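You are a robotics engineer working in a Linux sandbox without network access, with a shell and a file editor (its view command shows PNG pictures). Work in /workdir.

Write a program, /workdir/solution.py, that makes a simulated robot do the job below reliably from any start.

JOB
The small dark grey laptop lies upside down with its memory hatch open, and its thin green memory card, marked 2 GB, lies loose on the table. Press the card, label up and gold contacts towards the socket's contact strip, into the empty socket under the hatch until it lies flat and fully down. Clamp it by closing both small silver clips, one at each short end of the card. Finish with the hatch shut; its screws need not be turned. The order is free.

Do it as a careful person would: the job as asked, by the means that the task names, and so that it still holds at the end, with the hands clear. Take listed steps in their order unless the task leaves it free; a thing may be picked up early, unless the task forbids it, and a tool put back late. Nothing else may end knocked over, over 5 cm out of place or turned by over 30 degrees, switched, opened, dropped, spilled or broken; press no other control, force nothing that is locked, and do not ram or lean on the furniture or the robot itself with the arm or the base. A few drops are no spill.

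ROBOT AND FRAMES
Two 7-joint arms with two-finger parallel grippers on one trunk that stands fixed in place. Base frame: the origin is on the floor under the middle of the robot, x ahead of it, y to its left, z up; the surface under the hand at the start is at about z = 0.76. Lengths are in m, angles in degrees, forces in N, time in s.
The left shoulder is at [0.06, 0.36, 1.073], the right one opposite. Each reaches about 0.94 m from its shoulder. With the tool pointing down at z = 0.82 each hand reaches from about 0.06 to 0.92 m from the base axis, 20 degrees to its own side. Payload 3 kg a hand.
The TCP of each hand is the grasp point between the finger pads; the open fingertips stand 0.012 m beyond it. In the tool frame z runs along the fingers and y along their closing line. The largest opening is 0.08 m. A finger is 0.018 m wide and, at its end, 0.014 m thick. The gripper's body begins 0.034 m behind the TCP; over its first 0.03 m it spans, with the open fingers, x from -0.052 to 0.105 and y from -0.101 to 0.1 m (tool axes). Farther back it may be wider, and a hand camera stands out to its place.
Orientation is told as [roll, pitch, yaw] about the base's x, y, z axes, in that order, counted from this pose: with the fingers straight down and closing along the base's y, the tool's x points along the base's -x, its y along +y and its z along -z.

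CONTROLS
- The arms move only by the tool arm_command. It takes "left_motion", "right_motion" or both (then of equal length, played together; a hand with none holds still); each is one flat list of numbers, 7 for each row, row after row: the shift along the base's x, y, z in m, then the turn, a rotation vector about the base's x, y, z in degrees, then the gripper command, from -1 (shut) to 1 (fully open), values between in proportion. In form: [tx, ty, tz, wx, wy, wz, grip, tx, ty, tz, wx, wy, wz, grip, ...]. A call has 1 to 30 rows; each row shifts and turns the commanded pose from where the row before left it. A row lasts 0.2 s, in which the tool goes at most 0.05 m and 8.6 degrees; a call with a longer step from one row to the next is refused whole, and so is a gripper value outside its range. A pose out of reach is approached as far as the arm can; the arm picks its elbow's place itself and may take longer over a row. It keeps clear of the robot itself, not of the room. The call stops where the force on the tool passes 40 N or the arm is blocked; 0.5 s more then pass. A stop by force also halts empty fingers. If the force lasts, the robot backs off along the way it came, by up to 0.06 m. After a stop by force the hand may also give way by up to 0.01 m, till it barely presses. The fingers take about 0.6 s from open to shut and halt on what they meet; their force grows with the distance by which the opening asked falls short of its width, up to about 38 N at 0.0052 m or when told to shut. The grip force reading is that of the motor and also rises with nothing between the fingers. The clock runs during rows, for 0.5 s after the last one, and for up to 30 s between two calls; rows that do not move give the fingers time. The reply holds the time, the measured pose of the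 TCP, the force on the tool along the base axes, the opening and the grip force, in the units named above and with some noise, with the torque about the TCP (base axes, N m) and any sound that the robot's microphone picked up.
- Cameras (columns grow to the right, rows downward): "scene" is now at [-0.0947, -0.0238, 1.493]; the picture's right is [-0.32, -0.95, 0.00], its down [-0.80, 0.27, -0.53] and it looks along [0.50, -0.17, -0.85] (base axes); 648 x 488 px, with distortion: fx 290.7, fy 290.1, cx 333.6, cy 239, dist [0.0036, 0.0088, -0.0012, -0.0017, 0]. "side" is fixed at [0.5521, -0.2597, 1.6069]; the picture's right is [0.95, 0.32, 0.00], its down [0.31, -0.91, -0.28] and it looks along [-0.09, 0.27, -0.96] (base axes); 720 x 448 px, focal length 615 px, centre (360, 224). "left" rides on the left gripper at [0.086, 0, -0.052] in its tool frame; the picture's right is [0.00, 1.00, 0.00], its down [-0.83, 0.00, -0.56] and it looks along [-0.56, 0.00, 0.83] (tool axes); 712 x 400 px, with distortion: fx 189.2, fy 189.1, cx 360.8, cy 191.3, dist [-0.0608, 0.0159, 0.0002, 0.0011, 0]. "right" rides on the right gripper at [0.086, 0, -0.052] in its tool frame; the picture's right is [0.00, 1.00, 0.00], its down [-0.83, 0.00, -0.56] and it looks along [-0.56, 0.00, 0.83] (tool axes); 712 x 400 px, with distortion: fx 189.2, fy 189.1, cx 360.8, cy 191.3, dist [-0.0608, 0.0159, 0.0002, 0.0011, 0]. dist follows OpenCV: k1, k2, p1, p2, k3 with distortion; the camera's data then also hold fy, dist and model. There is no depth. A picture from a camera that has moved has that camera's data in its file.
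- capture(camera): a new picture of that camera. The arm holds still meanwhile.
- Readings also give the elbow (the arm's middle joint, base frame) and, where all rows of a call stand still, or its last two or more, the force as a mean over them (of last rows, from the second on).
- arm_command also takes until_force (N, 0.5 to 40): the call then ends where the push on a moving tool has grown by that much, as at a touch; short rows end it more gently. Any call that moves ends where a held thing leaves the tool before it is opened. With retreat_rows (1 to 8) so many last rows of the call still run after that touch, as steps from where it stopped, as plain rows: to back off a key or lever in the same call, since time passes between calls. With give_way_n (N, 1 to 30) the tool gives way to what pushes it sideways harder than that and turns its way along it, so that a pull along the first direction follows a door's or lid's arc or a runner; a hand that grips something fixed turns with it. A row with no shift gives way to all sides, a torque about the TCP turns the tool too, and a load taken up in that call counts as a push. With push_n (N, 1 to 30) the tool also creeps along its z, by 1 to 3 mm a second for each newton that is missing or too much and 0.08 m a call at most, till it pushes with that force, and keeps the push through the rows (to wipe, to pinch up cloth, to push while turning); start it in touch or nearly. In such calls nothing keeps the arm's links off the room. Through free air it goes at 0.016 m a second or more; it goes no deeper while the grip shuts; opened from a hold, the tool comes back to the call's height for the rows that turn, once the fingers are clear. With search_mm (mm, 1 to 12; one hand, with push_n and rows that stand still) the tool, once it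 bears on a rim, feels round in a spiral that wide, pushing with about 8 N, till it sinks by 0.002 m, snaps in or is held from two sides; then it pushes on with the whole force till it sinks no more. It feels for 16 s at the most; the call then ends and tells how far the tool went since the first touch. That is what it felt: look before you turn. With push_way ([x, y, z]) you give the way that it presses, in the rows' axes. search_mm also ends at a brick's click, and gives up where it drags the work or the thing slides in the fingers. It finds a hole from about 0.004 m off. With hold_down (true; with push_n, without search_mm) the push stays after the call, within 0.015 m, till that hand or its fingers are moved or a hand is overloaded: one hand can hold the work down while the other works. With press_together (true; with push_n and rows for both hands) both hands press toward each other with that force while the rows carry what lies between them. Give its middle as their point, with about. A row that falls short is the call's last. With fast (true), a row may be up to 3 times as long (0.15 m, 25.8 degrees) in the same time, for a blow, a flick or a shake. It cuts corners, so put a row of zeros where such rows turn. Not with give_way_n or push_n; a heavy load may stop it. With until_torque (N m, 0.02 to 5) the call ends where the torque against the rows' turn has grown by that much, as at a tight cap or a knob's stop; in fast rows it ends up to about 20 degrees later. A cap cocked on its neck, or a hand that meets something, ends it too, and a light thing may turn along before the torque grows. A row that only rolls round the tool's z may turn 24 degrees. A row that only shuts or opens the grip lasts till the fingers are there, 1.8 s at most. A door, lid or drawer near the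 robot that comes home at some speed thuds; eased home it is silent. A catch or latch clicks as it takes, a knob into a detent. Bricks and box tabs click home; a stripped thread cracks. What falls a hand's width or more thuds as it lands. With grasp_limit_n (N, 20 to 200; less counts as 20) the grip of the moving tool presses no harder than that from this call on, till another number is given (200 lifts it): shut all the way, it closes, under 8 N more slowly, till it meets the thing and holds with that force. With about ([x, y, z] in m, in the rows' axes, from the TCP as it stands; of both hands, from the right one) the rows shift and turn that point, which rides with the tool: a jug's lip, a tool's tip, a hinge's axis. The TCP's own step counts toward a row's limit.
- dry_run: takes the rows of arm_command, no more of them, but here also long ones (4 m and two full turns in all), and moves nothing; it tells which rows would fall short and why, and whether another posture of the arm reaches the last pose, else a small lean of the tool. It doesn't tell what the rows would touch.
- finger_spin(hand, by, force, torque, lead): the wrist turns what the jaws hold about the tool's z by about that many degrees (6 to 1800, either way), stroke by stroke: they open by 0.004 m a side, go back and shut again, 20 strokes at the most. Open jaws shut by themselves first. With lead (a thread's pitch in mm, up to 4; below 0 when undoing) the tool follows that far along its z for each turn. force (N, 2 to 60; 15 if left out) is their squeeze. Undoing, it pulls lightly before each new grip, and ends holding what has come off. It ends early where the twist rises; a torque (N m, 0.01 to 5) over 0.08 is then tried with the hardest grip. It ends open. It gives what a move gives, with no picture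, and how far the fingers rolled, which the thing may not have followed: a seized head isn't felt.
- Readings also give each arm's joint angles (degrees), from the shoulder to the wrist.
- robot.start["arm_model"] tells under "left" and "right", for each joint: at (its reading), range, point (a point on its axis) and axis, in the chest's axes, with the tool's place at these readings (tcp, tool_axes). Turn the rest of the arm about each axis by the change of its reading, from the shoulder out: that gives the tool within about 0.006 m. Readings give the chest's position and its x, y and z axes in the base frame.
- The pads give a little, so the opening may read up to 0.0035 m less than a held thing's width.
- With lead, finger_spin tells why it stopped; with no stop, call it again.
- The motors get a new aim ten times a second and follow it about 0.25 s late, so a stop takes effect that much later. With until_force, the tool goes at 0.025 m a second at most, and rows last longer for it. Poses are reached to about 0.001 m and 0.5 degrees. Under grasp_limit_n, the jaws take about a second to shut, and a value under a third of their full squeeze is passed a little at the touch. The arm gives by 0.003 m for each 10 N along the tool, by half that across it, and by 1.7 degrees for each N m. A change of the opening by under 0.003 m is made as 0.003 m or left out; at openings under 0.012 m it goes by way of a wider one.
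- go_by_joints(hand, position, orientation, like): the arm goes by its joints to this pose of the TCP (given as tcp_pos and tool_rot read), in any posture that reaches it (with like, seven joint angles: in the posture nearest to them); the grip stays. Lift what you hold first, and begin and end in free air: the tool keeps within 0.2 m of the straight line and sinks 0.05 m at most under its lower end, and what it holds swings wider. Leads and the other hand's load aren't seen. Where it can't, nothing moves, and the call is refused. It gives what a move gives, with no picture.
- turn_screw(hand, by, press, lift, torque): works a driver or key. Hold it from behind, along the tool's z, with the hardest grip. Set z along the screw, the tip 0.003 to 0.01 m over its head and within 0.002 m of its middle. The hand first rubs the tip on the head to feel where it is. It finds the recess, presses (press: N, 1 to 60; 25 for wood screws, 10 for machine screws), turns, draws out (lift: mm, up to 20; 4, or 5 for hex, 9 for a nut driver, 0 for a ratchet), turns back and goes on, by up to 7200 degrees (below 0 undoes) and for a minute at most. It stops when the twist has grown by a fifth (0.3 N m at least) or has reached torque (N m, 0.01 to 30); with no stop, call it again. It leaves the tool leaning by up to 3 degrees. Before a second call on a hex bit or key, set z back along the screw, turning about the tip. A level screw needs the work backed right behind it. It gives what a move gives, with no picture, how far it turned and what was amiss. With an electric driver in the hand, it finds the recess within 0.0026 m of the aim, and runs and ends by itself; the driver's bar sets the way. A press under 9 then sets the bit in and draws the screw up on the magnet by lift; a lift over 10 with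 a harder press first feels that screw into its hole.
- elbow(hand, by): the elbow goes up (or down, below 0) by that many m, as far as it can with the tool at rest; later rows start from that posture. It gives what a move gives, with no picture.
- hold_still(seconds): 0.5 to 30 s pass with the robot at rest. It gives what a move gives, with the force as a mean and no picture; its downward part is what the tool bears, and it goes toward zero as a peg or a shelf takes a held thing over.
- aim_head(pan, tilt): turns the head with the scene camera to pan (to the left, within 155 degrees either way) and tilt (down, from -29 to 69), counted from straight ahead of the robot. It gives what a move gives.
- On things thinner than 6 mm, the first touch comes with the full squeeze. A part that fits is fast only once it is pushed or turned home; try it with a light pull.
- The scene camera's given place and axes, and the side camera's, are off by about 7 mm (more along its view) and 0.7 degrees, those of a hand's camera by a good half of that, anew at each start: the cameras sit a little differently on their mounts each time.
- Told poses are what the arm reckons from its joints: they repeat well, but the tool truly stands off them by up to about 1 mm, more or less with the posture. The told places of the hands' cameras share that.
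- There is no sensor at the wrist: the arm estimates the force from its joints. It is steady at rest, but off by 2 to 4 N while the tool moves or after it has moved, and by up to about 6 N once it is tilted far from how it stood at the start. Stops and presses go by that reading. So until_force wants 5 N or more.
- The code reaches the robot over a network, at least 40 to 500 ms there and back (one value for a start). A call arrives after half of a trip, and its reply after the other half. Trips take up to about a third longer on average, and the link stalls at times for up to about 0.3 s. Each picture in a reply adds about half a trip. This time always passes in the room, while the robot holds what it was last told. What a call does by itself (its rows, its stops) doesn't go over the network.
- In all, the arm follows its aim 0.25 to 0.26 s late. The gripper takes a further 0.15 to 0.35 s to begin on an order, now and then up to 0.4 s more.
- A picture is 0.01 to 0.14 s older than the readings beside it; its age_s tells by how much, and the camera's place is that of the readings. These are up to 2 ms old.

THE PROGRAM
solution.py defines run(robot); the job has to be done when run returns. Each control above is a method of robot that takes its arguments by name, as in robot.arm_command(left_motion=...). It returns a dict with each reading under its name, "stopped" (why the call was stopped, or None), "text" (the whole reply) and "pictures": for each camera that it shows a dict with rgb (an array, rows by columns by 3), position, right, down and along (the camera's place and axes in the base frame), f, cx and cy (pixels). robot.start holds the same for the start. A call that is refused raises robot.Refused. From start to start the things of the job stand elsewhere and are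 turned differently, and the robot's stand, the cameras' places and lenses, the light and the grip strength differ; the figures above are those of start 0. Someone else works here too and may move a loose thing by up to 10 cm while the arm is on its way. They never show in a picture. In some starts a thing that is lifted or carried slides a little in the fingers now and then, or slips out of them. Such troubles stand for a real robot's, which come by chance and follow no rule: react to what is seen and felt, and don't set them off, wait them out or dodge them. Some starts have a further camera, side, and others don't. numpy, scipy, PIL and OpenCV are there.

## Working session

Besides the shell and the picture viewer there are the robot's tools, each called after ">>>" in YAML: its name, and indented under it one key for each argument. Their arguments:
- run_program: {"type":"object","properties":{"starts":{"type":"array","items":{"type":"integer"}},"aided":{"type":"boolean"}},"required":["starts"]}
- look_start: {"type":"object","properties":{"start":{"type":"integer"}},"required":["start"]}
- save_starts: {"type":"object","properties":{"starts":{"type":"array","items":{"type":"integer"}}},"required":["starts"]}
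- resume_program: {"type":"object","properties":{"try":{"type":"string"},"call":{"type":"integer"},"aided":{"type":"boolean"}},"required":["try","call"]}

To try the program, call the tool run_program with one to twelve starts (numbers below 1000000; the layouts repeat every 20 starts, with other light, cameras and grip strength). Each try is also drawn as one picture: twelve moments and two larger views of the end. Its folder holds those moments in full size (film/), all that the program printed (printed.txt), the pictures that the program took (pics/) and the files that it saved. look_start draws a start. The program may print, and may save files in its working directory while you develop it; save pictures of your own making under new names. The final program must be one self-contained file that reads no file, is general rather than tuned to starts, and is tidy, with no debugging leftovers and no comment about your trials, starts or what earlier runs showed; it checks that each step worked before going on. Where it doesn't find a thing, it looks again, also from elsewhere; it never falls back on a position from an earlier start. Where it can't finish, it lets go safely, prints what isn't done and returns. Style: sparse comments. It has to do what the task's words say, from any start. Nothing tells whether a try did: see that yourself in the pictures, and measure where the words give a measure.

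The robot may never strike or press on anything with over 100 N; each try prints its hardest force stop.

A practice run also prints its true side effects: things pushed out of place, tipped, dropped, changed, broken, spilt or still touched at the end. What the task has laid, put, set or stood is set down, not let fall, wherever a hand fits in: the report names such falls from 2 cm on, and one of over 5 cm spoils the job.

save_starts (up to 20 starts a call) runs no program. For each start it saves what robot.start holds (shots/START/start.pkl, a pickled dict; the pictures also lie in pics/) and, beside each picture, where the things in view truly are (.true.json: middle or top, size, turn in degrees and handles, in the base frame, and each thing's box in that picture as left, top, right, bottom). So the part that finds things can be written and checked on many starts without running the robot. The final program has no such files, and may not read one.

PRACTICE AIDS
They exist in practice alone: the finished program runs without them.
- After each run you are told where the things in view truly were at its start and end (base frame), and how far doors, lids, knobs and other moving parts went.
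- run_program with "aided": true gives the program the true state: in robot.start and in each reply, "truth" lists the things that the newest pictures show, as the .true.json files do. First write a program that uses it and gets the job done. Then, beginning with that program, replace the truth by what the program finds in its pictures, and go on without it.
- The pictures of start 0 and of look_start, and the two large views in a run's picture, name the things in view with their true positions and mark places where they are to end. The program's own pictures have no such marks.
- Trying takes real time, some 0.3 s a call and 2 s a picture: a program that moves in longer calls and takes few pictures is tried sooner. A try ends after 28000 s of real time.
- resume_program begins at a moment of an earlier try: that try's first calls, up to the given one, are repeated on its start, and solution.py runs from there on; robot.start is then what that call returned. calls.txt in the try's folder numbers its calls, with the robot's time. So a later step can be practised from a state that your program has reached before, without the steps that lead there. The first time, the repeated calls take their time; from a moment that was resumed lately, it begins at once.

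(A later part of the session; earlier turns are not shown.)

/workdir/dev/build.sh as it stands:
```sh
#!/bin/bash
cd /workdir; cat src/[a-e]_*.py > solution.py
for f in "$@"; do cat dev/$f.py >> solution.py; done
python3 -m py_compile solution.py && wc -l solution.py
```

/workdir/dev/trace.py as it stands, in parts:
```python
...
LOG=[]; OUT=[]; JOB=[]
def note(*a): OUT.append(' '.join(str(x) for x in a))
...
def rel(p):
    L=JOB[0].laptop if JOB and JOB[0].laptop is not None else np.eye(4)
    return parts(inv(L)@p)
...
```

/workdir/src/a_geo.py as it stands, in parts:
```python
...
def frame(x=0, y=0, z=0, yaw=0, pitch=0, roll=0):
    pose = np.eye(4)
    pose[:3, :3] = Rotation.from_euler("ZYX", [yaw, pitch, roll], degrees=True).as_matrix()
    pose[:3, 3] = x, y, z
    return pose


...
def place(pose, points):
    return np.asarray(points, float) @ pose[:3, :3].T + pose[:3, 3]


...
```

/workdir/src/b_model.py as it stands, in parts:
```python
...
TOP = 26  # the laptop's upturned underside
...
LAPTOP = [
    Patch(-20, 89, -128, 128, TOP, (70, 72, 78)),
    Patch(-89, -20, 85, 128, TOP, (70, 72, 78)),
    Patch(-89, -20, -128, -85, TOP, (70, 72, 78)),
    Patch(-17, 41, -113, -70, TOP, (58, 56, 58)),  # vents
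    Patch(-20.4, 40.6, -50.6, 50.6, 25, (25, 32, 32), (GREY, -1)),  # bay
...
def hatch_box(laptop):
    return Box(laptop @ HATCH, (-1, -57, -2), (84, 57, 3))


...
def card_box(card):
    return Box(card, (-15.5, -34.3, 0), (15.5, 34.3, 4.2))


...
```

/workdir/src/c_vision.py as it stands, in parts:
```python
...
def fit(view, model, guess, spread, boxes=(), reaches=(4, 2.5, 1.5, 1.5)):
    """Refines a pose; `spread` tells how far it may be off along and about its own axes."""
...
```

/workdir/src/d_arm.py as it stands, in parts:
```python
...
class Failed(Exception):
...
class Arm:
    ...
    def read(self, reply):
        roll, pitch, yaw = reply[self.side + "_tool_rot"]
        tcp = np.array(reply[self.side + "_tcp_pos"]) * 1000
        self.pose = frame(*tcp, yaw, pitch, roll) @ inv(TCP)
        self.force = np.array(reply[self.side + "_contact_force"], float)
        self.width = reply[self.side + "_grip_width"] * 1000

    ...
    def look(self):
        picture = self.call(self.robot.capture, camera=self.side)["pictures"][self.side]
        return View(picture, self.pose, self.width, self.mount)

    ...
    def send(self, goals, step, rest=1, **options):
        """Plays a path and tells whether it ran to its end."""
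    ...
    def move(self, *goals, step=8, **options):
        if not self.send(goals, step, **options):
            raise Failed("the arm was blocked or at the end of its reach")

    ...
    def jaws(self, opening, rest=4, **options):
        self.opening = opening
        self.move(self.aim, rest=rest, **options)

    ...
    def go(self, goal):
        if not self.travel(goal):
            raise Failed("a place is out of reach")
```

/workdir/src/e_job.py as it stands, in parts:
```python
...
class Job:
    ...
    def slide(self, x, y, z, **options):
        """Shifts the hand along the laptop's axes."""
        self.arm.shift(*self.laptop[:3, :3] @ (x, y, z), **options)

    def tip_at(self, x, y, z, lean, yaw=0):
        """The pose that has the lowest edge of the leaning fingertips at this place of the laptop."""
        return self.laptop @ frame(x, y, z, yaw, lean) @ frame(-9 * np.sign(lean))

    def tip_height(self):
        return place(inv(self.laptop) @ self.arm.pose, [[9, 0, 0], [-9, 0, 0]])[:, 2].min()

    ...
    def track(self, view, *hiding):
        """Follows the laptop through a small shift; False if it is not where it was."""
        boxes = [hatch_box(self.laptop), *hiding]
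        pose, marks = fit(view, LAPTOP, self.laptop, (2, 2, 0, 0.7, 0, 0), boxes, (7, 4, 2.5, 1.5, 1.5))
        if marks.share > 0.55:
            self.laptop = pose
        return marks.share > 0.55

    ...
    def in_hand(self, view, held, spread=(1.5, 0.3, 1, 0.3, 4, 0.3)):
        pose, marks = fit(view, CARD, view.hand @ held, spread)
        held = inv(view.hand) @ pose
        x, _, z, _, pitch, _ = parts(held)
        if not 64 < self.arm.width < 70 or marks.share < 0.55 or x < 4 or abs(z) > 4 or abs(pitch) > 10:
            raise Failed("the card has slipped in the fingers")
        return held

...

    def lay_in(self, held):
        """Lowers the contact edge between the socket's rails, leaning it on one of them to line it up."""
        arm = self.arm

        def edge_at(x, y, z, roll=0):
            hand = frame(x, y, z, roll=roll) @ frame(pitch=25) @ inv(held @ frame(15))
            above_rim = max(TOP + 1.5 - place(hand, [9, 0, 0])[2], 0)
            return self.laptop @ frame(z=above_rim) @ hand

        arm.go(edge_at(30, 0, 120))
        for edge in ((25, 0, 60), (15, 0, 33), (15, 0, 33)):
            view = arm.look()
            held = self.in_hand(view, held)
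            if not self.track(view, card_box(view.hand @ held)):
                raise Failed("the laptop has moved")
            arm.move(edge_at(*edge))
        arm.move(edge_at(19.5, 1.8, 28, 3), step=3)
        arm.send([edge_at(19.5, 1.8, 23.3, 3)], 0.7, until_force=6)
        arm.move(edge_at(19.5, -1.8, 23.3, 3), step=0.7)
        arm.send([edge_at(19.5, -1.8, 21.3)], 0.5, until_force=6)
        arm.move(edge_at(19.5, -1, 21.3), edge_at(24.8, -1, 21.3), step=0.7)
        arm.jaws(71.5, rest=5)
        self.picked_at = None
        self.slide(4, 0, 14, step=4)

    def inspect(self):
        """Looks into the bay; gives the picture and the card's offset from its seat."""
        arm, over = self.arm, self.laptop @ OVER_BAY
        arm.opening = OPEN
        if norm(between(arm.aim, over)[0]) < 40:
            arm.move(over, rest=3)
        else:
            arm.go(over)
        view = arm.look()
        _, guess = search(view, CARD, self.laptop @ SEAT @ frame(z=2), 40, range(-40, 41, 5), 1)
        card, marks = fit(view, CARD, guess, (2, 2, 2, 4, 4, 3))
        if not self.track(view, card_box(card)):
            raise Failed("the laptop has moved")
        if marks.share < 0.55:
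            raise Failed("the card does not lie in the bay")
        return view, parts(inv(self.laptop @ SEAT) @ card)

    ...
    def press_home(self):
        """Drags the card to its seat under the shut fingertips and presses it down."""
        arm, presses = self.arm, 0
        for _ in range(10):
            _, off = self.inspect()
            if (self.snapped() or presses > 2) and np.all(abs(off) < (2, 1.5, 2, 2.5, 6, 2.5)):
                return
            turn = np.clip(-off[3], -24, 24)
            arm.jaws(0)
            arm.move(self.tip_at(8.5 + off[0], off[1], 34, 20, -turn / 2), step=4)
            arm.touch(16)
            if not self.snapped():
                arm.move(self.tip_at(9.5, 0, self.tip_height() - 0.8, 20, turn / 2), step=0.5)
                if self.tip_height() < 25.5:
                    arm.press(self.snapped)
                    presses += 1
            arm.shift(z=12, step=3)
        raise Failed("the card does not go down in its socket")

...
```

```bash
cd /workdir && python3 dev/sum.py 032 | sed 's/  */ /g'; sed 's/  */ /g' runs/032_start305/verbose.txt | grep -v "fit laptop" | grep -A45 "look 12" | cut -c1-160
```

```text
032_start300 Tr picks [(-168, 50)] held [(8.0, -0.4, -0.0), (8.3, -0.4, -1.2)] insp 4 [-0.7 -0.2 0.1 -0.8 -2.4 -1.1] minsh 0.82 0.90 F4 Scc [29.86] 
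032_start301 Tl picks [(-168, 51)] held [(8.0, -0.3, 0.0), (7.8, -2.0, 4.7)] insp 4 [-1. 0.1 0.1 -1.5 -2.8 0.6] minsh 0.81 0.81 F3 Scc [29.86] 
032_start302 Tr picks [(-168, 50)] held [(7.7, -0.7, -0.0), (8.2, -0.9, -0.4)] insp 4 [-0.4 0.6 -0.6 -0.4 -2. 0.1] minsh 0.78 0.85 F6 Scc [30.07] 
032_start303 Tr picks [(-168, 51)] held [(7.6, -0.4, -0.0), (7.8, -0.3, -1.3)] insp 4 [-1.2 0.3 -0.2 -1. 0.6 0.1] minsh 0.78 0.86 F8 Scc [29.78] 
032_start304 Tl picks [(-169, 50)] held [(8.9, -0.3, 0.0), (8.5, -0.1, 0.7)] insp 4 [-2.2 -0.5 -0. 0.8 0.8 0.8] minsh 0.81 0.70 F5 Scc [29.79] 
032_start305 Tr picks [(-168, 50)] held [(8.1, -0.4, -0.0), (8.1, -0.4, -0.2)] insp 4 [-5.1 -0.1 0.2 -0.7 -1. -0.1] minsh 0.63 0.85 F9 Scc [29.86] 
032_start306 Tr picks [(-167, 51)] held [(7.5, -0.3, -0.0), (7.4, -0.4, -0.5)] insp 4 [-0.4 -0.2 -0.1 0.4 -0.2 2.1] minsh 0.78 0.90 F4 Scc [29.95] 
032_start307 Tl picks [(-168, 51)] held [(7.7, -0.8, 0.0), (8.5, -3.4, 5.9)] insp 4 [-0.4 0.4 -0.1 0. -0.9 0.2] minsh 0.86 0.94 F6 Scc [29.87] 
032_start308 Tl picks [(-169, 50)] held [(8.5, -0.4, -0.0), (7.8, -0.5, -1.1)] insp 4 [-1.2 -0. 0.5 -1.3 -0.6 -1.1] minsh 0.78 0.88 F6 Scc [29.75] 
032_start309 Tl picks [(-167, 51)] held [(7.3, -0.5, 0.0), (7.5, -0.8, -0.1)] insp 4 [-0.1 -0.2 -0.1 -0.1 -0.1 0. ] minsh 0.83 0.90 F10 Scc [29.95] 
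032_start310 Tl picks [(-168, 50)] held [(7.7, -0.5, -0.0), (7.8, -0.6, -0.1)] insp 4 [-0.5 0.5 -0.1 -0.4 -1.2 0.4] minsh 0.51 0.83 F10 Scc [29.76] 
032_start311 Tr picks [(-169, 50)] held [(8.0, -0.4, -0.0), (7.5, -0.2, 0.3)] insp 4 [-1.4 -0.4 1. -0.9 -0.3 -0.2] minsh 0.85 0.88 F7 Scc [29.86] 
 look 12 pick [-168.32 49.9 0.26 0.06 0.2 -0.1 ] w66.6 
 fit card share 0.95 n82 [-160.22 49.66 -0.2 0.05 0.2 -0.1 ]
 in_hand [ 8.1 -0.25 -0.43 -0.01 -0. 0. ]
 t73.5 lay_in [-168.82 48.9 124.46 0.06 0.2 -0.1 ] F [ 1.3 0.7 -0.6] w66.6 
 t75.8 lay_in [ 9.57 -0.37 129.09 -0.04 25.1 0. ] F [1.8 0.4 1. ] w66.6 
 look 13 lay_in [ 9.57 -0.37 129.09 -0.04 25.1 0. ] w66.6 
 fit card share 0.90 n77 [ 16.82 -0.42 125.36 -0.07 25.52 0.01]
 in_hand [ 8.16 -0.04 -0.3 -0.03 0.42 0.02]
 t78.4 lay_in [ 4.52 0.32 70.65 -0.13 24.6 0. ] F [0.5 0.2 0.1] w66.6 
 look 14 lay_in [ 4.52 0.32 70.65 -0.13 24.6 0. ] w66.6 
 fit card share 0.85 n72 [11.7 0.14 66.52 -0.17 24.95 0.06]
 in_hand [ 8.25 -0.16 -0.76 -0.04 0.35 0.08]
 t80.2 lay_in [-5.55 0.41 43.75 -0.11 24.6 0. ] F [1.3 0.5 2.6] w66.6 
 look 15 lay_in [-5.55 0.41 43.75 -0.11 24.6 0. ] w66.6 
 fit card share 0.96 n81 [ 1.66 0.11 40. -0.2 24.44 0.02]
 in_hand [ 8.12 -0.29 -0.4 -0.08 -0.16 0.06]
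 t81.3 lay_in [-5.33 0.68 43.09 0.25 25.1 0. ] F [1.2 0.7 1.6] w66.6 
 t82.7 lay_in [-0.7 1.36 38.89 1.75 24.9 3.4 ] F [1.5 0.1 1.5] w66.6 
 t84.9 lay_in [-1.02 1.74 33.5 1.75 25. 3.3 ] F [0.6 0.1 3.1] w66.6 
 t86.9 lay_in [-1.1 -0.94 33.69 1.95 24.9 3.5 ] F [1.6 2.4 2.7] w66.6 
 t88.7 lay_in [-1.13 -0.87 31.29 0.15 25.1 0.2 ] F [1.4 1.1 2. ] w66.6 
 t91.5 lay_in [ 4.47 -0.79 31.39 0.05 25.1 0.1 ] F [-0.9 1.6 1.1] w66.6 
 t93.7 lay_in [ 4.37 -0.79 31.39 0.05 25.1 0.1 ] F [1.5 1. 0.6] w71.7 
 t95.3 slide [ 8.97 -0.89 45.69 0.05 25.1 0.1 ] F [1.2 1.4 0.8] w71.7 
 t96.9 inspect [ 5.34 -0.2 48.29 -0.05 20.1 0. ] F [ 1.8 1.4 -0.7] w79.7 
 look 16 inspect [ 5.34 -0.2 48.29 -0.05 20.1 0. ] w79.7 
 search card 0.72 [ 8. -1. 22.3 0. 0. -0. ]
 fit card share 0.95 n83 [10.16 -0.62 20.51 -0.49 -0.96 -0.12]
 inspect [-5.09 -0.13 0.21 -0.73 -0.96 -0.12]
 t102.1 press_home [ 0.09 0.3 48.09 -0.29 20.1 0. ] F [ 1.7 1.5 -0.7] w0.0 
 t103.5 press_home [-3.81 0.32 37.69 -0.29 20.1 0. ] F [2.2 0.1 0.5] w0.0 
 t109.1 press_home [-4.31 0.23 27.59 -0.29 20.1 0. ] F [ 0.9 -0.9 0.9] w0.0 stopped in row 25 (right hand): touch
 t112.5 press_home [ 2.01 0.36 27.58 0.21 20. 0. ] F [ 0.9 -0.2 2.8] w0.0 heard: snap
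 t113.5 press_home [ 2.01 0.36 27.58 0.21 20. 0. ] F [ 0.9 -0.2 2.7] w0.0 
 t115.1 press_home [ 2.59 0.06 38.59 0.21 20.1 0. ] F [1.6 0.3 0.3] w0.0 
 t116.7 inspect [ 6.21 0.26 47.38 -0.09 20. 0. ] F [1.4 1.5 1.1] w80.0 
 look 17 inspect [ 6.21 0.26 47.38 -0.09 20. 0. ] w80.0 
 search card 0.76 [ 8. 0. 22.3 0. 0. -0. ]
 fit card share 0.96 n84 [ 9.71 -0.14 20.37 -0.17 -0.99 0.1 ]
 inspect [-0.34 0.03 0.07 -0.14 -0.99 0.1 ]
 t118.5 inspect [ 6.16 0.32 47.28 0.04 20. 0. ] F [1.3 1.3 1.1] w80.0 
 look 18 inspect [ 6.16 0.32 47.28 0.04 20. 0. ] w80.0 
 search card 0.76 [ 8. 0. 22.3 -0. 0. -0. ]
 fit card share 0.95 n83 [ 9.74 0.05 20.3 -0. -0.73 0.51]
 inspect [-0.27 0.01 0. 0.09 -0.73 0.51]
 clip_shut False
```

```bash
cd /workdir && sed -n 55,70p runs/032_start305/calls.txt; grep -h "calibrate " runs/032_start305/verbose.txt | tail -1; sed 's/  */ /g' runs/032_start305/verbose.txt | grep -A40 "look 13" | grep -E "look|fit laptop" | head -20; for s in 303 304 311; do echo $s; sed 's/  */ /g' runs/032_start$s/verbose.txt | grep -A14 "look 15" | grep -E "^ t|in_hand"| cut -c1-160; done
```

```text
55 80.2 s arm_command
56 80.2 s capture
57 81.3 s arm_command
58 82.7 s arm_command
59 84.9 s arm_command
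60 86.9 s arm_command
61 88.7 s arm_command
62 91.5 s arm_command
63 93.7 s arm_command
64 95.3 s arm_command
65 96.9 s arm_command
66 97.0 s capture
67 102.1 s arm_command
68 103.5 s arm_command
69 109.1 s arm_command
70 112.5 s arm_command
   calibrate True right mount [4.78 0.94 4.51 0.24 0.02 0.09] L [570.32 -49.9  760.14  -0.09   0.     0.  ]
 look 13 lay_in [ 9.57 -0.37 129.09 -0.04 25.1 0. ] w66.6 
 fit laptop share 0.84 n126 [ 0.35 -0.01 0. 0.09 0. -0. ]
 look 14 lay_in [ 4.52 0.32 70.65 -0.13 24.6 0. ] w66.6 
 fit laptop share 0.85 n74 [-0.24 0.09 -0. -0.02 0. -0. ]
 look 15 lay_in [-5.55 0.41 43.75 -0.11 24.6 0. ] w66.6 
 fit laptop share 0.80 n77 [ 0.29 -0.1 0. 0.14 -0. 0. ]
 look 16 inspect [ 5.34 -0.2 48.29 -0.05 20.1 0. ] w79.7 
 fit laptop share 0.83 n103 [ 5.25 -0.51 0. 0.23 -0. -0. ]
 look 17 inspect [ 6.21 0.26 47.38 -0.09 20. 0. ] w80.0 
 fit laptop share 0.87 n112 [ 0.05 -0.16 -0. -0.03 0. -0. ]
303
 in_hand [ 7.81 0.13 -0.3 0.03 -1.29 0.04]
 t79.2 lay_in [-6.22 -0.02 42.81 0.06 26.1 0.2 ] F [ 0.1 -0.4 -0.4] w66.6 
 t80.5 lay_in [-1.85 1.32 37.23 1.46 26.2 3. ] F [-0.6 -1. -0.8] w66.6 
 t82.7 lay_in [-1.05 0.82 32.63 1.46 26.2 3. ] F [-0.8 -0.1 -0.8] w66.6 
 t84.7 lay_in [-1.66 -1.34 33.13 1.66 26.2 3.3 ] F [-0.1 2.6 -1.8] w66.6 
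 t86.4 lay_in [-1.29 -2.42 30.73 0.06 26.4 -0.2 ] F [-0.2 -0.5 0.6] w66.6 
 t89.3 lay_in [ 3.81 -2.03 30.33 0.06 26.4 -0.2 ] F [-0.8 0.8 -0.3] w66.6 
 t91.5 lay_in [ 3.92 -1.43 30.33 0.06 26.4 -0.2 ] F [-1.1 0.2 -0.3] w71.6 
 t93.1 slide [ 8.12 -1.64 44.63 0.06 26.4 -0.2 ] F [ 0.1 -0.7 -1.3] w71.6 
 t94.8 inspect [ 4.35 -0.55 47.11 0.16 20. 0.2 ] F [-0.1 -0.4 -0.2] w79.6 
304
 in_hand [ 8.54 -0.14 -0.13 -0.16 0.66 0.18]
 t98.6 lay_in [-6.42 0.13 42.93 0.12 24.1 0. ] F [-0.1 -0.6 0.8] w66.6 
 t100.2 lay_in [-2.56 1.69 36.97 1.62 24.3 3.3 ] F [-0.5 -0.5 1.2] w66.6 
 t102.6 lay_in [-2.66 1.69 32.77 1.62 24.3 3.3 ] F [-0.2 -0.6 1.2] w66.6 
 t104.8 lay_in [-2.37 -1. 33.17 1.72 24.3 3.4 ] F [-0.6 2.4 1.4] w66.6 
 t106.8 lay_in [-1.94 -1.16 30.54 0.52 24.2 0.2 ] F [-0.7 -0.5 1.9] w66.6 
 t109.8 lay_in [ 1.62 -1.26 30.76 0.42 24.4 0.2 ] F [-4.4 -0.9 1.3] w66.6 
 t112.2 lay_in [ 3.46 -1.22 31.34 0.32 24.2 -0.1 ] F [-1.1 -1. 1. ] w71.7 
 t114.0 slide [ 7.16 -1.22 44.44 0.32 24.2 -0.1 ] F [-0.2 -1.8 0.5] w71.7 
 t115.8 inspect [ 4.94 0.05 47.32 0.02 20.2 0.1 ] F [-0.1 -0.6 0.7] w79.7 
311
 in_hand [ 7.55 0.01 -0.2 -0.06 0.3 0.09]
 t80.8 lay_in [-5.23 0.75 43.06 0.18 24.7 -0. ] F [0.9 6.1 1.2] w66.6 
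 t82.2 lay_in [-0.85 1.6 37.58 1.48 24.8 2.8 ] F [-0.2 2.6 0.5] w66.6 
 t84.5 lay_in [-0.25 1.69 34.68 1.58 24.8 3.3 ] F [0.2 3. 0.8] w66.6 stopped in row 8 (right hand): touch
 t86.6 lay_in [-1.15 -1.18 33.38 1.78 24.7 3.5 ] F [1.9 6.1 1.5] w66.6 
 t88.4 lay_in [-1.62 -1.28 31.65 0.08 24.6 -0.1 ] F [0.4 3.2 0. ] w66.6 
 t91.2 lay_in [ 3.24 -1.41 31.27 -0.12 24.8 -0.2 ] F [-2.8 2.1 1.5] w66.6 
 t93.4 lay_in [ 4.34 -1.22 31.27 -0.12 24.8 -0.2 ] F [0.9 1. 0.9] w71.8 
 t95.0 slide [ 8.14 -1.14 45.47 -0.12 24.8 -0.2 ] F [-0.6 2.7 1.1] w71.8 
 t96.5 inspect [ 5.42 -0.07 48.37 -0.02 19.8 0.1 ] F [0.9 1.2 0.6] w79.5 
```

```bash
cd /workdir && cat > dev/x1.py <<'EOF'


def run(robot):
    job=Job(robot); arm=job.arm=job.right; L=job.laptop=frame(570.6,-49.9,760.14,0.1); arm.mount=frame(4.78,0.94,4.51,0.24,0.02,0.09)
    arm.opening=0
    def see():
        v=arm.look(); p,m=fit(v,LAPTOP,L,(3,3,0,1,0,0),[hatch_box(L),card_box(v.hand@frame(8.1,-0.3,-0.4))],(7,4,2.5,1.5,1.5)); note('L',rel(p))
    try:
        see()
        for i in range(4):
            arm.send([frame(x=1.4)@arm.aim],0.7,1); see()
        arm.send([frame(z=1.2)@arm.aim],0.7,1); see()
        for i in range(2):
            arm.send([frame(x=1.4)@arm.aim],0.7,1); see()
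    finally:
        pickle.dump(LOG,open('log.pkl','wb')); print('\n'.join(' '.join(s.split())[:130] if 'look' not in s else '     '+s.split('module')[-1] for s in OUT if 'fit laptop' not in s and 'search' not in s))
EOF
dev/build.sh trace x1
```

```text
767 solution.py
```

>>> resume_program:
  try: "032_start305"
  call: 61
  aided: true

```text
start 305: the program ran to its end; ended at 98 s after 15 calls; force stops 0; side effects: memory old is still touched; picture: runs/033_start305/film.png
truly, at the start (base frame, m): small laptop middle [0.57, -0.05, 0.773], turned 90.0 degrees; memory hatch middle [0.525, -0.05, 0.825], turned to 118.2 degrees (shut 0.0, open 120.0); drinking glass middle [0.68, 0.41, 0.815], turned 90.0 degrees; kitchen scale middle [0.47, 0.23, 0.769], turned -90.0 degrees; water beaker middle [0.81, 0.42, 0.825], turned 90.0 degrees; kitchen scale tare button middle [0.384, 0.175, 0.779], slid to -0.0 (shut 0.0, open 0.002); memory module middle [0.41, 0.0, 0.762], turned 90.0 degrees; pliers middle [0.797, -0.167, 0.768], turned 100.0 degrees; microfibre cloth middle [0.899, 0.151, 0.763], its own corners [[1.076, -0.006, 0.763], [1.055, 0.317, 0.764], [0.732, 0.302, 0.763], [0.753, -0.02, 0.765]], 100% lying open
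truly, at the end (base frame, m): small laptop middle [0.577, -0.05, 0.773], turned 90.0 degrees; left memory clip middle [0.579, -0.09, 0.782], turned to 65.0 degrees (shut 0.0, open 65.0); right memory clip middle [0.578, -0.011, 0.782], turned to 65.0 degrees (shut 0.0, open 65.0); memory hatch middle [0.531, -0.051, 0.825], turned to 119.0 degrees (shut 0.0, open 120.0); memory module middle [0.585, -0.051, 0.791], turned 90.0 degrees; left hatch screw middle [0.515, -0.091, 0.849], turned to 0.0 degrees (shut 0.0, open 1440.0); right hatch screw middle [0.514, -0.011, 0.849], turned to 0.0 degrees (shut 0.0, open 1440.0); pliers middle [0.797, -0.167, 0.768], turned 100.0 degrees; kitchen scale tare button middle [0.384, 0.175, 0.779], slid to -0.0 (shut 0.0, open 0.002); kitchen scale middle [0.47, 0.23, 0.769], turned -90.0 degrees; microfibre cloth middle [0.899, 0.151, 0.763], its own corners [[1.076, -0.006, 0.763], [1.055, 0.317, 0.764], [0.732, 0.302, 0.763], [0.753, -0.02, 0.765]], 100% lying open; drinking glass middle [0.68, 0.41, 0.815], turned 90.0 degrees; parts bin middle [0.65, 0.63, 0.797], turned 160.0 degrees; spray bottle middle [0.98, -0.25, 0.895], turned 120.0 degrees
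truly, parts that move: memory hatch turns from 0 (shut) to 120 (open) degrees: 118.2 at the start, 118.2 to 119 on the way, 119 at the end; kitchen scale tare button slides from 0 (shut) to 2 (open) mm: -0 at the start, -0 to -0 on the way, -0 at the end; spray bottle trigger turns from 0 (shut) to 20 (open) degrees: -0 at the start, -0 to -0 on the way, -0 at the end; left memory clip turns from 0 (shut) to 65 (open) degrees: 65 at the start, 65 to 65 on the way, 65 at the end; right memory clip turns from 0 (shut) to 65 (open) degrees: 65 at the start, 65 to 65 on the way, 65 at the end; left hatch screw turns from 0 (shut) to 1440 (open) degrees: 0 at the start, 0 to 0 on the way, 0 at the end; right hatch screw turns from 0 (shut) to 1440 (open) degrees: 0 at the start, 0 to 0 on the way, 0 at the end
      [0.577, -0.051, 0.789] y90.0 t25
L [-0.06 -0.19 0. -0.2 -0. 0. ]
t90.1 run [ 0.09 -0.89 31.5 0. 25.2 0.1 ] F [-1.2 0.3 1.9] w66.6
      [0.579, -0.051, 0.789] y90.0 t25
L [ 1.03 -0.59 0. -0.16 -0. 0. ]
t91.5 run [ 1.31 -1.09 31.29 0. 25.1 0.1 ] F [-0.6 -0.1 2.1] w66.6
      [0.58, -0.051, 0.789] y90.0 t25
L [ 2.43 -0.52 0. 0.03 -0. 0. ]
t92.8 run [ 3.11 -1.09 31.29 0. 25.1 0.1 ] F [-0.7 0.1 2.2] w66.6
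      [0.582, -0.051, 0.789] y90.0 t25
L [ 3.8 -0.59 0. 0.11 -0. 0. ]
t94.2 run [ 4.51 -1.1 31.19 0. 25.1 0.1 ] F [-1. 0.2 2.2] w66.6
      [0.583, -0.051, 0.789] y90.0 t25
L [ 2.42 -0.44 0. 0.08 -0. 0. ]
t95.5 run [ 4.63 -0.9 33.18 0.1 25. 0.1 ] F [1.7 0.7 1.4] w66.6
      [0.583, -0.051, 0.791] y90.0 t25
L [ 2.26 -0.62 0. 0.18 -0. 0. ]
t96.9 run [ 5.01 -0.88 33.09 0.1 25.1 0.2 ] F [-1.3 2.3 1.8] w66.6
      [0.583, -0.051, 0.791] y90.0 t25
L [ 5.35 -0.84 0. 0.21 0. 0. ]
t98.2 run [ 6.21 -0.8 33.29 0. 25.1 0.1 ] F [-1.4 1.1 2.5] w66.6
      [0.585, -0.051, 0.791] y90.0 t25
L [-0.7 -0.7 0. 0.42 -0. 0. ]
```

```bash
cd /workdir && python3 - <<'EOF'
import pickle,cv2,numpy as np
L=pickle.load(open('runs/032_start305/log.pkl','rb'))
print([ (i,w) for i,(w,o) in enumerate(L)])
def im(o): 
    return list(o['pictures'].values())[0]['rgb']
a=im(L[6][1]); b=im(L[15][1])
L2=pickle.load(open('runs/033_start305/log.pkl','rb'))
c=im(L2[0][1]); d=im(L2[-1][1])
cr=lambda x:cv2.resize(x[90:330,200:520],None,fx=2.6,fy=2.6,interpolation=cv2.INTER_CUBIC)
out=np.vstack([np.hstack([cr(a),cr(b)]),np.hstack([cr(c),cr(d)])])
cv2.imwrite('dev/a.png',(255*(out[...,::-1]/255.)**0.7).astype(np.uint8))
print([t['name'] for t in L2[0][1]['truth']])
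EOF
```

```text
[(0, 'find_laptop'), (1, 'calibrate'), (2, 'calibrate'), (3, 'calibrate'), (4, 'calibrate'), (5, 'calibrate'), (6, 'calibrate'), (7, 'find_laptop'), (8, 'find_card'), (9, 'sight_card'), (10, 'sight_card'), (11, 'sight_card'), (12, 'pick'), (13, 'lay_in'), (14, 'lay_in'), (15, 'lay_in'), (16, 'inspect'), (17, 'inspect'), (18, 'inspect'), (19, 'inspect'), (20, 'shut_hatch')]
['small laptop', 'left memory clip', 'right memory clip', 'memory hatch', 'memory module', 'left hatch screw', 'right hatch screw', 'pliers', 'kitchen scale tare button', 'kitchen scale', 'microfibre cloth', 'drinking glass', 'parts bin']
```

View /workdir/dev/a.png

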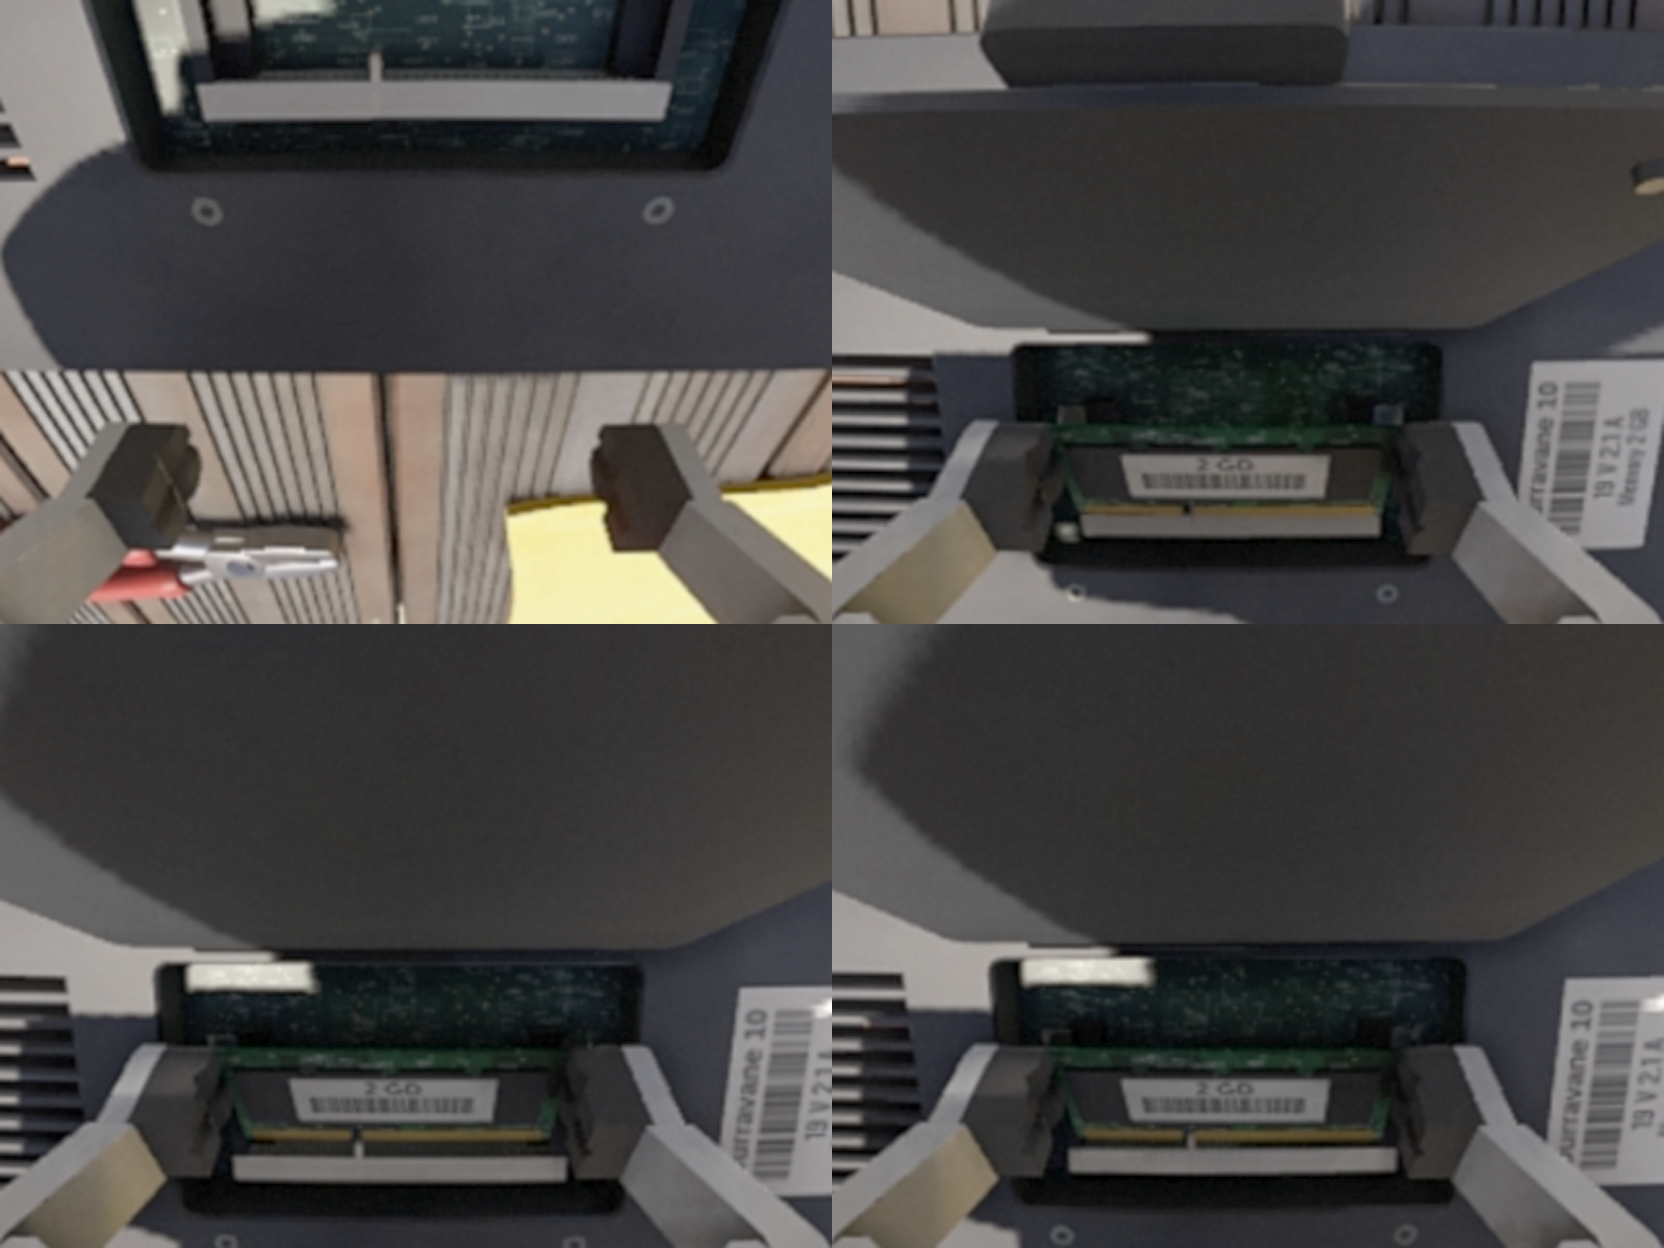

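```bash
cd /workdir && for s in 301 307; do echo $s; sed 's/  */ /g' runs/032_start$s/verbose.txt | grep -A32 "look 12" | grep -E "^ t|in_hand|fit card"| cut -c1-160; done; python3 - <<'EOF'
import pickle,cv2,numpy as np
rows=[]
for s in (301,307):
    L=pickle.load(open(f'runs/032_start{s}/log.pkl','rb'))
    im=lambda o:list(o['pictures'].values())[0]['rgb']
    cr=lambda x:cv2.resize(x[220:330,250:470],None,fx=2.4,fy=2.4,interpolation=cv2.INTER_CUBIC)
    rows.append(np.hstack([cr(im(L[i][1])) for i in (12,13,15)]))
cv2.imwrite('dev/a.png',(255*(np.vstack(rows)[...,::-1]/255.)**0.7).astype(np.uint8))
EOF
```

```text
301
 fit card share 0.98 n84 [-159.91 50.76 -0.1 0.39 -0.2 -0.1 ]
 in_hand [ 8.03 -0.05 -0.28 -0.04 0. 0. ]
 t83.6 lay_in [-168.17 50.27 123.96 0.43 -0.1 -0. ] F [ 0. 0.6 -0.3] w66.8 
 t86.2 lay_in [ 8.91 0.6 128.87 0.23 24.8 -0.1 ] F [-0.7 2.1 0.8] w66.8 
 fit card share 0.92 n79 [ 14.86 0.41 124.13 0.19 29.77 -0.12]
 in_hand [ 7.39 -0.21 -1.8 -0.02 4.97 -0. ]
 t89.0 lay_in [ 4.77 0.06 70.98 0.24 19.9 0.1 ] F [ 0.5 0.3 -0.8] w66.8 
 fit card share 0.81 n73 [11.49 -0.1 66.47 0.18 24.11 0.08]
 in_hand [ 7.85 -0.2 -1.95 -0.06 4.21 -0.01]
 t91.1 lay_in [-4.82 0.86 44.42 0.33 20.5 -0.1 ] F [-0.5 0.3 -0.4] w66.8 
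 fit card share 0.93 n78 [ 1.79 0.73 39.76 0.26 25.15 -0.15]
 in_hand [ 7.82 -0.16 -2.05 -0.06 4.65 -0.02]
 t92.5 lay_in [-4.67 0.75 44.52 0.4 20.5 -0.1 ] F [-0.4 0.3 -0.6] w66.8 
 t94.0 lay_in [-0.44 2.06 39.12 1.4 20.3 3.3 ] F [-2. -0.2 -0.2] w66.8 
 t96.3 lay_in [-0.24 1.76 34.12 1.4 20.3 3.3 ] F [-3. -0.3 -0.2] w66.8 
 t98.4 lay_in [-0.55 -1.02 34.22 1.5 20.3 3.4 ] F [-1.3 1.9 -1.9] w66.8 
 t100.3 lay_in [-0.82 -1.9 32.1 0.3 20.2 0.2 ] F [-1.2 -0.4 -0.3] w66.8 
 t103.2 lay_in [ 4.66 -1.22 31.6 0.2 20.3 0.2 ] F [-3.3 0.9 -0.7] w66.8 
 t105.5 lay_in [ 4.96 -1.23 31.7 0.2 20.3 0.2 ] F [-0.6 0.9 0. ] w71.7 
 t107.2 slide [ 8.76 -0.55 46.2 0.2 20.3 0.2 ] F [-0.8 0.1 -1.4] w71.7 
 t108.7 inspect [ 5.54 -0.16 47.48 0.1 19.9 0. ] F [1.1 0.1 0.2] w79.6 
 fit card share 0.92 n80 [10.06 -1.32 20.36 -1.54 -2.84 0.65]
307
 fit card share 0.99 n84 [-160.2 50.97 0.13 -0.23 0. 0. ]
 in_hand [ 7.66 0.04 -0.83 0.01 0. 0. ]
 t89.2 lay_in [-168.36 50.66 126.17 -0.25 -0. 0. ] F [ 0.2 -2.1 -0.4] w66.6 
 t91.8 lay_in [ 10.41 0.5 130.86 -0.05 24.6 -0.1 ] F [ 0.4 -1.7 1.3] w66.6 
 fit card share 0.95 n80 [ 16.32 0.32 125.04 0.05 30.69 -0.11]
 in_hand [ 7.8 -0.17 -2.83 0.09 6.09 -0.05]
 t94.9 lay_in [ 4.02 0.06 72.21 0.08 18.8 0. ] F [-0.2 -1. 0.9] w66.6 
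 fit card share 0.98 n82 [11.15 -0.05 66.43 0.21 24.73 0.01]
 in_hand [ 8.61 -0.12 -3.17 0.12 5.93 -0.03]
 t97.2 lay_in [-6.08 0.52 45.71 0.01 18.8 0. ] F [ 0.4 -0.4 1.4] w66.6 
 fit card share 0.99 n83 [ 0.87 0.38 39.79 0.14 24.73 -0.01]
 in_hand [ 8.49 -0.14 -3.37 0.13 5.93 -0.05]
 t98.8 lay_in [-5.82 0.35 45.71 0.09 18.8 0. ] F [ 0.3 -0.4 1.4] w66.6 
 t100.4 lay_in [-1.72 1.51 40.32 1.09 18.8 3. ] F [-0.5 0.7 0.1] w66.6 
 t102.7 lay_in [-1.42 1.31 36.22 1.09 18.8 3. ] F [-0.8 -0.4 0.1] w66.6 
 t104.9 lay_in [-1.74 -1.08 36.23 1.19 18.9 3.1 ] F [-1.5 1. 0.7] w66.6 
 t106.9 lay_in [-1.54 -1.94 34.41 -0.01 18.9 0. ] F [ 0.1 -3.2 0.9] w66.6 
 t109.8 lay_in [ 3.55 -0.82 34.12 -0.11 19. 0.1 ] F [-0.6 -2.6 1.9] w66.6 
 t112.2 lay_in [ 3.55 -0.82 34.12 -0.11 19. 0.1 ] F [ 0. -1. 2.3] w71.7 
 t114.0 slide [ 7.95 -1.52 47.52 -0.11 19. 0.1 ] F [ 0.7 -1.1 0.3] w71.7 
 t115.6 inspect [ 5.09 -0.47 48.48 -0.21 19.8 -0.2 ] F [ 0.4 -0.2 1.8] w79.7 
 fit card share 1.00 n84 [ 9.87 -1.11 20.17 -0.21 -0.94 0.23]
```

View /workdir/dev/a.png

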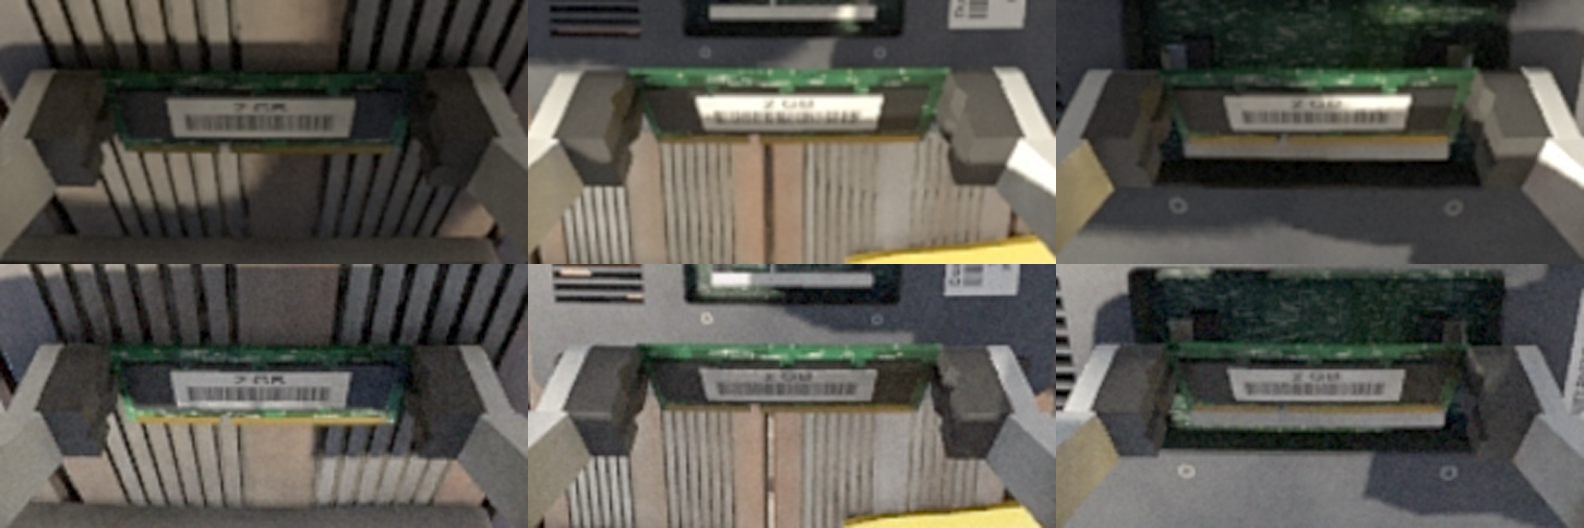

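```bash
cd /workdir && grep -n "counter" dev/*.py | head; python3 - <<'EOF'
p='src/e_job.py'; s=open(p).read()
old=s[s.index("    def lay_in(self, held):"):s.index("    def inspect(self):")]
new='''    def lay_in(self, held):
        """Lowers the contact edge between the socket's rails and slides its notch over the key."""
        arm = self.arm

        def edge_at(x, y, z, roll=0):
            hand = frame(x, y, z, roll=roll) @ frame(pitch=25) @ inv(held @ frame(15))
            above_rim = max(TOP + 1.5 - place(hand, [9, 0, 0])[2], 0)
            return self.laptop @ frame(z=above_rim) @ hand

        def recheck():
            view = arm.look()
            now = self.in_hand(view, held)
            if not self.track(view, card_box(view.hand @ now)):
                raise Failed("the laptop has moved")
            return now

        arm.go(edge_at(30, 0, 120))
        for edge in ((25, 0, 60), (15, 0, 33), (19.5, 1.8, 28, 3)):
            held = recheck()
            arm.move(edge_at(*edge))
        # One corner dips in first and leans on its rail, which lines the other one up.
        arm.send([edge_at(19.5, 1.8, 23.3, 3)], 0.7, until_force=6)
        arm.move(edge_at(19.5, -1.8, 23.3, 3), step=0.7)
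        arm.send([edge_at(19.5, -1.8, 21.3)], 0.5, until_force=6)
        held = recheck()
        arm.move(edge_at(19, 0, 21.3), edge_at(24.8, 0, 21.3), step=0.7)
        arm.jaws(71.5, rest=5)
        self.picked_at = None
        self.slide(4, 0, 14, step=4)

'''
s=s.replace(old,new)
s=s.replace('''                arm.move(self.tip_at(9.5, 0, self.tip_height() - 0.8, 20, turn / 2), step=0.5)
''','''                z = self.tip_height() - 0.8
                arm.move(*(self.tip_at(x, 0, z, 20, turn / 2) for x in (8.5 + off[0], 9.5)), step=0.5)
''')
open(p,'w').write(s)
EOF
cat > dev/inj.py <<'EOF'


# ---- development: injected troubles ----
import os
START=int(os.getcwd().split('start')[-1].split('/')[0]) if 'start' in os.getcwd() else -1
note('cwd',os.getcwd())
EOF
dev/build.sh trace inj
```

```text
dev/e12.py:2:    k=int(open('/workdir/dev/counter.txt').read()); open('/workdir/dev/counter.txt','w').write(str(k+1))
dev/e13.py:10:    k=int(open('/workdir/dev/counter.txt').read()); open('/workdir/dev/counter.txt','w').write(str(k+1))
763 solution.py
```

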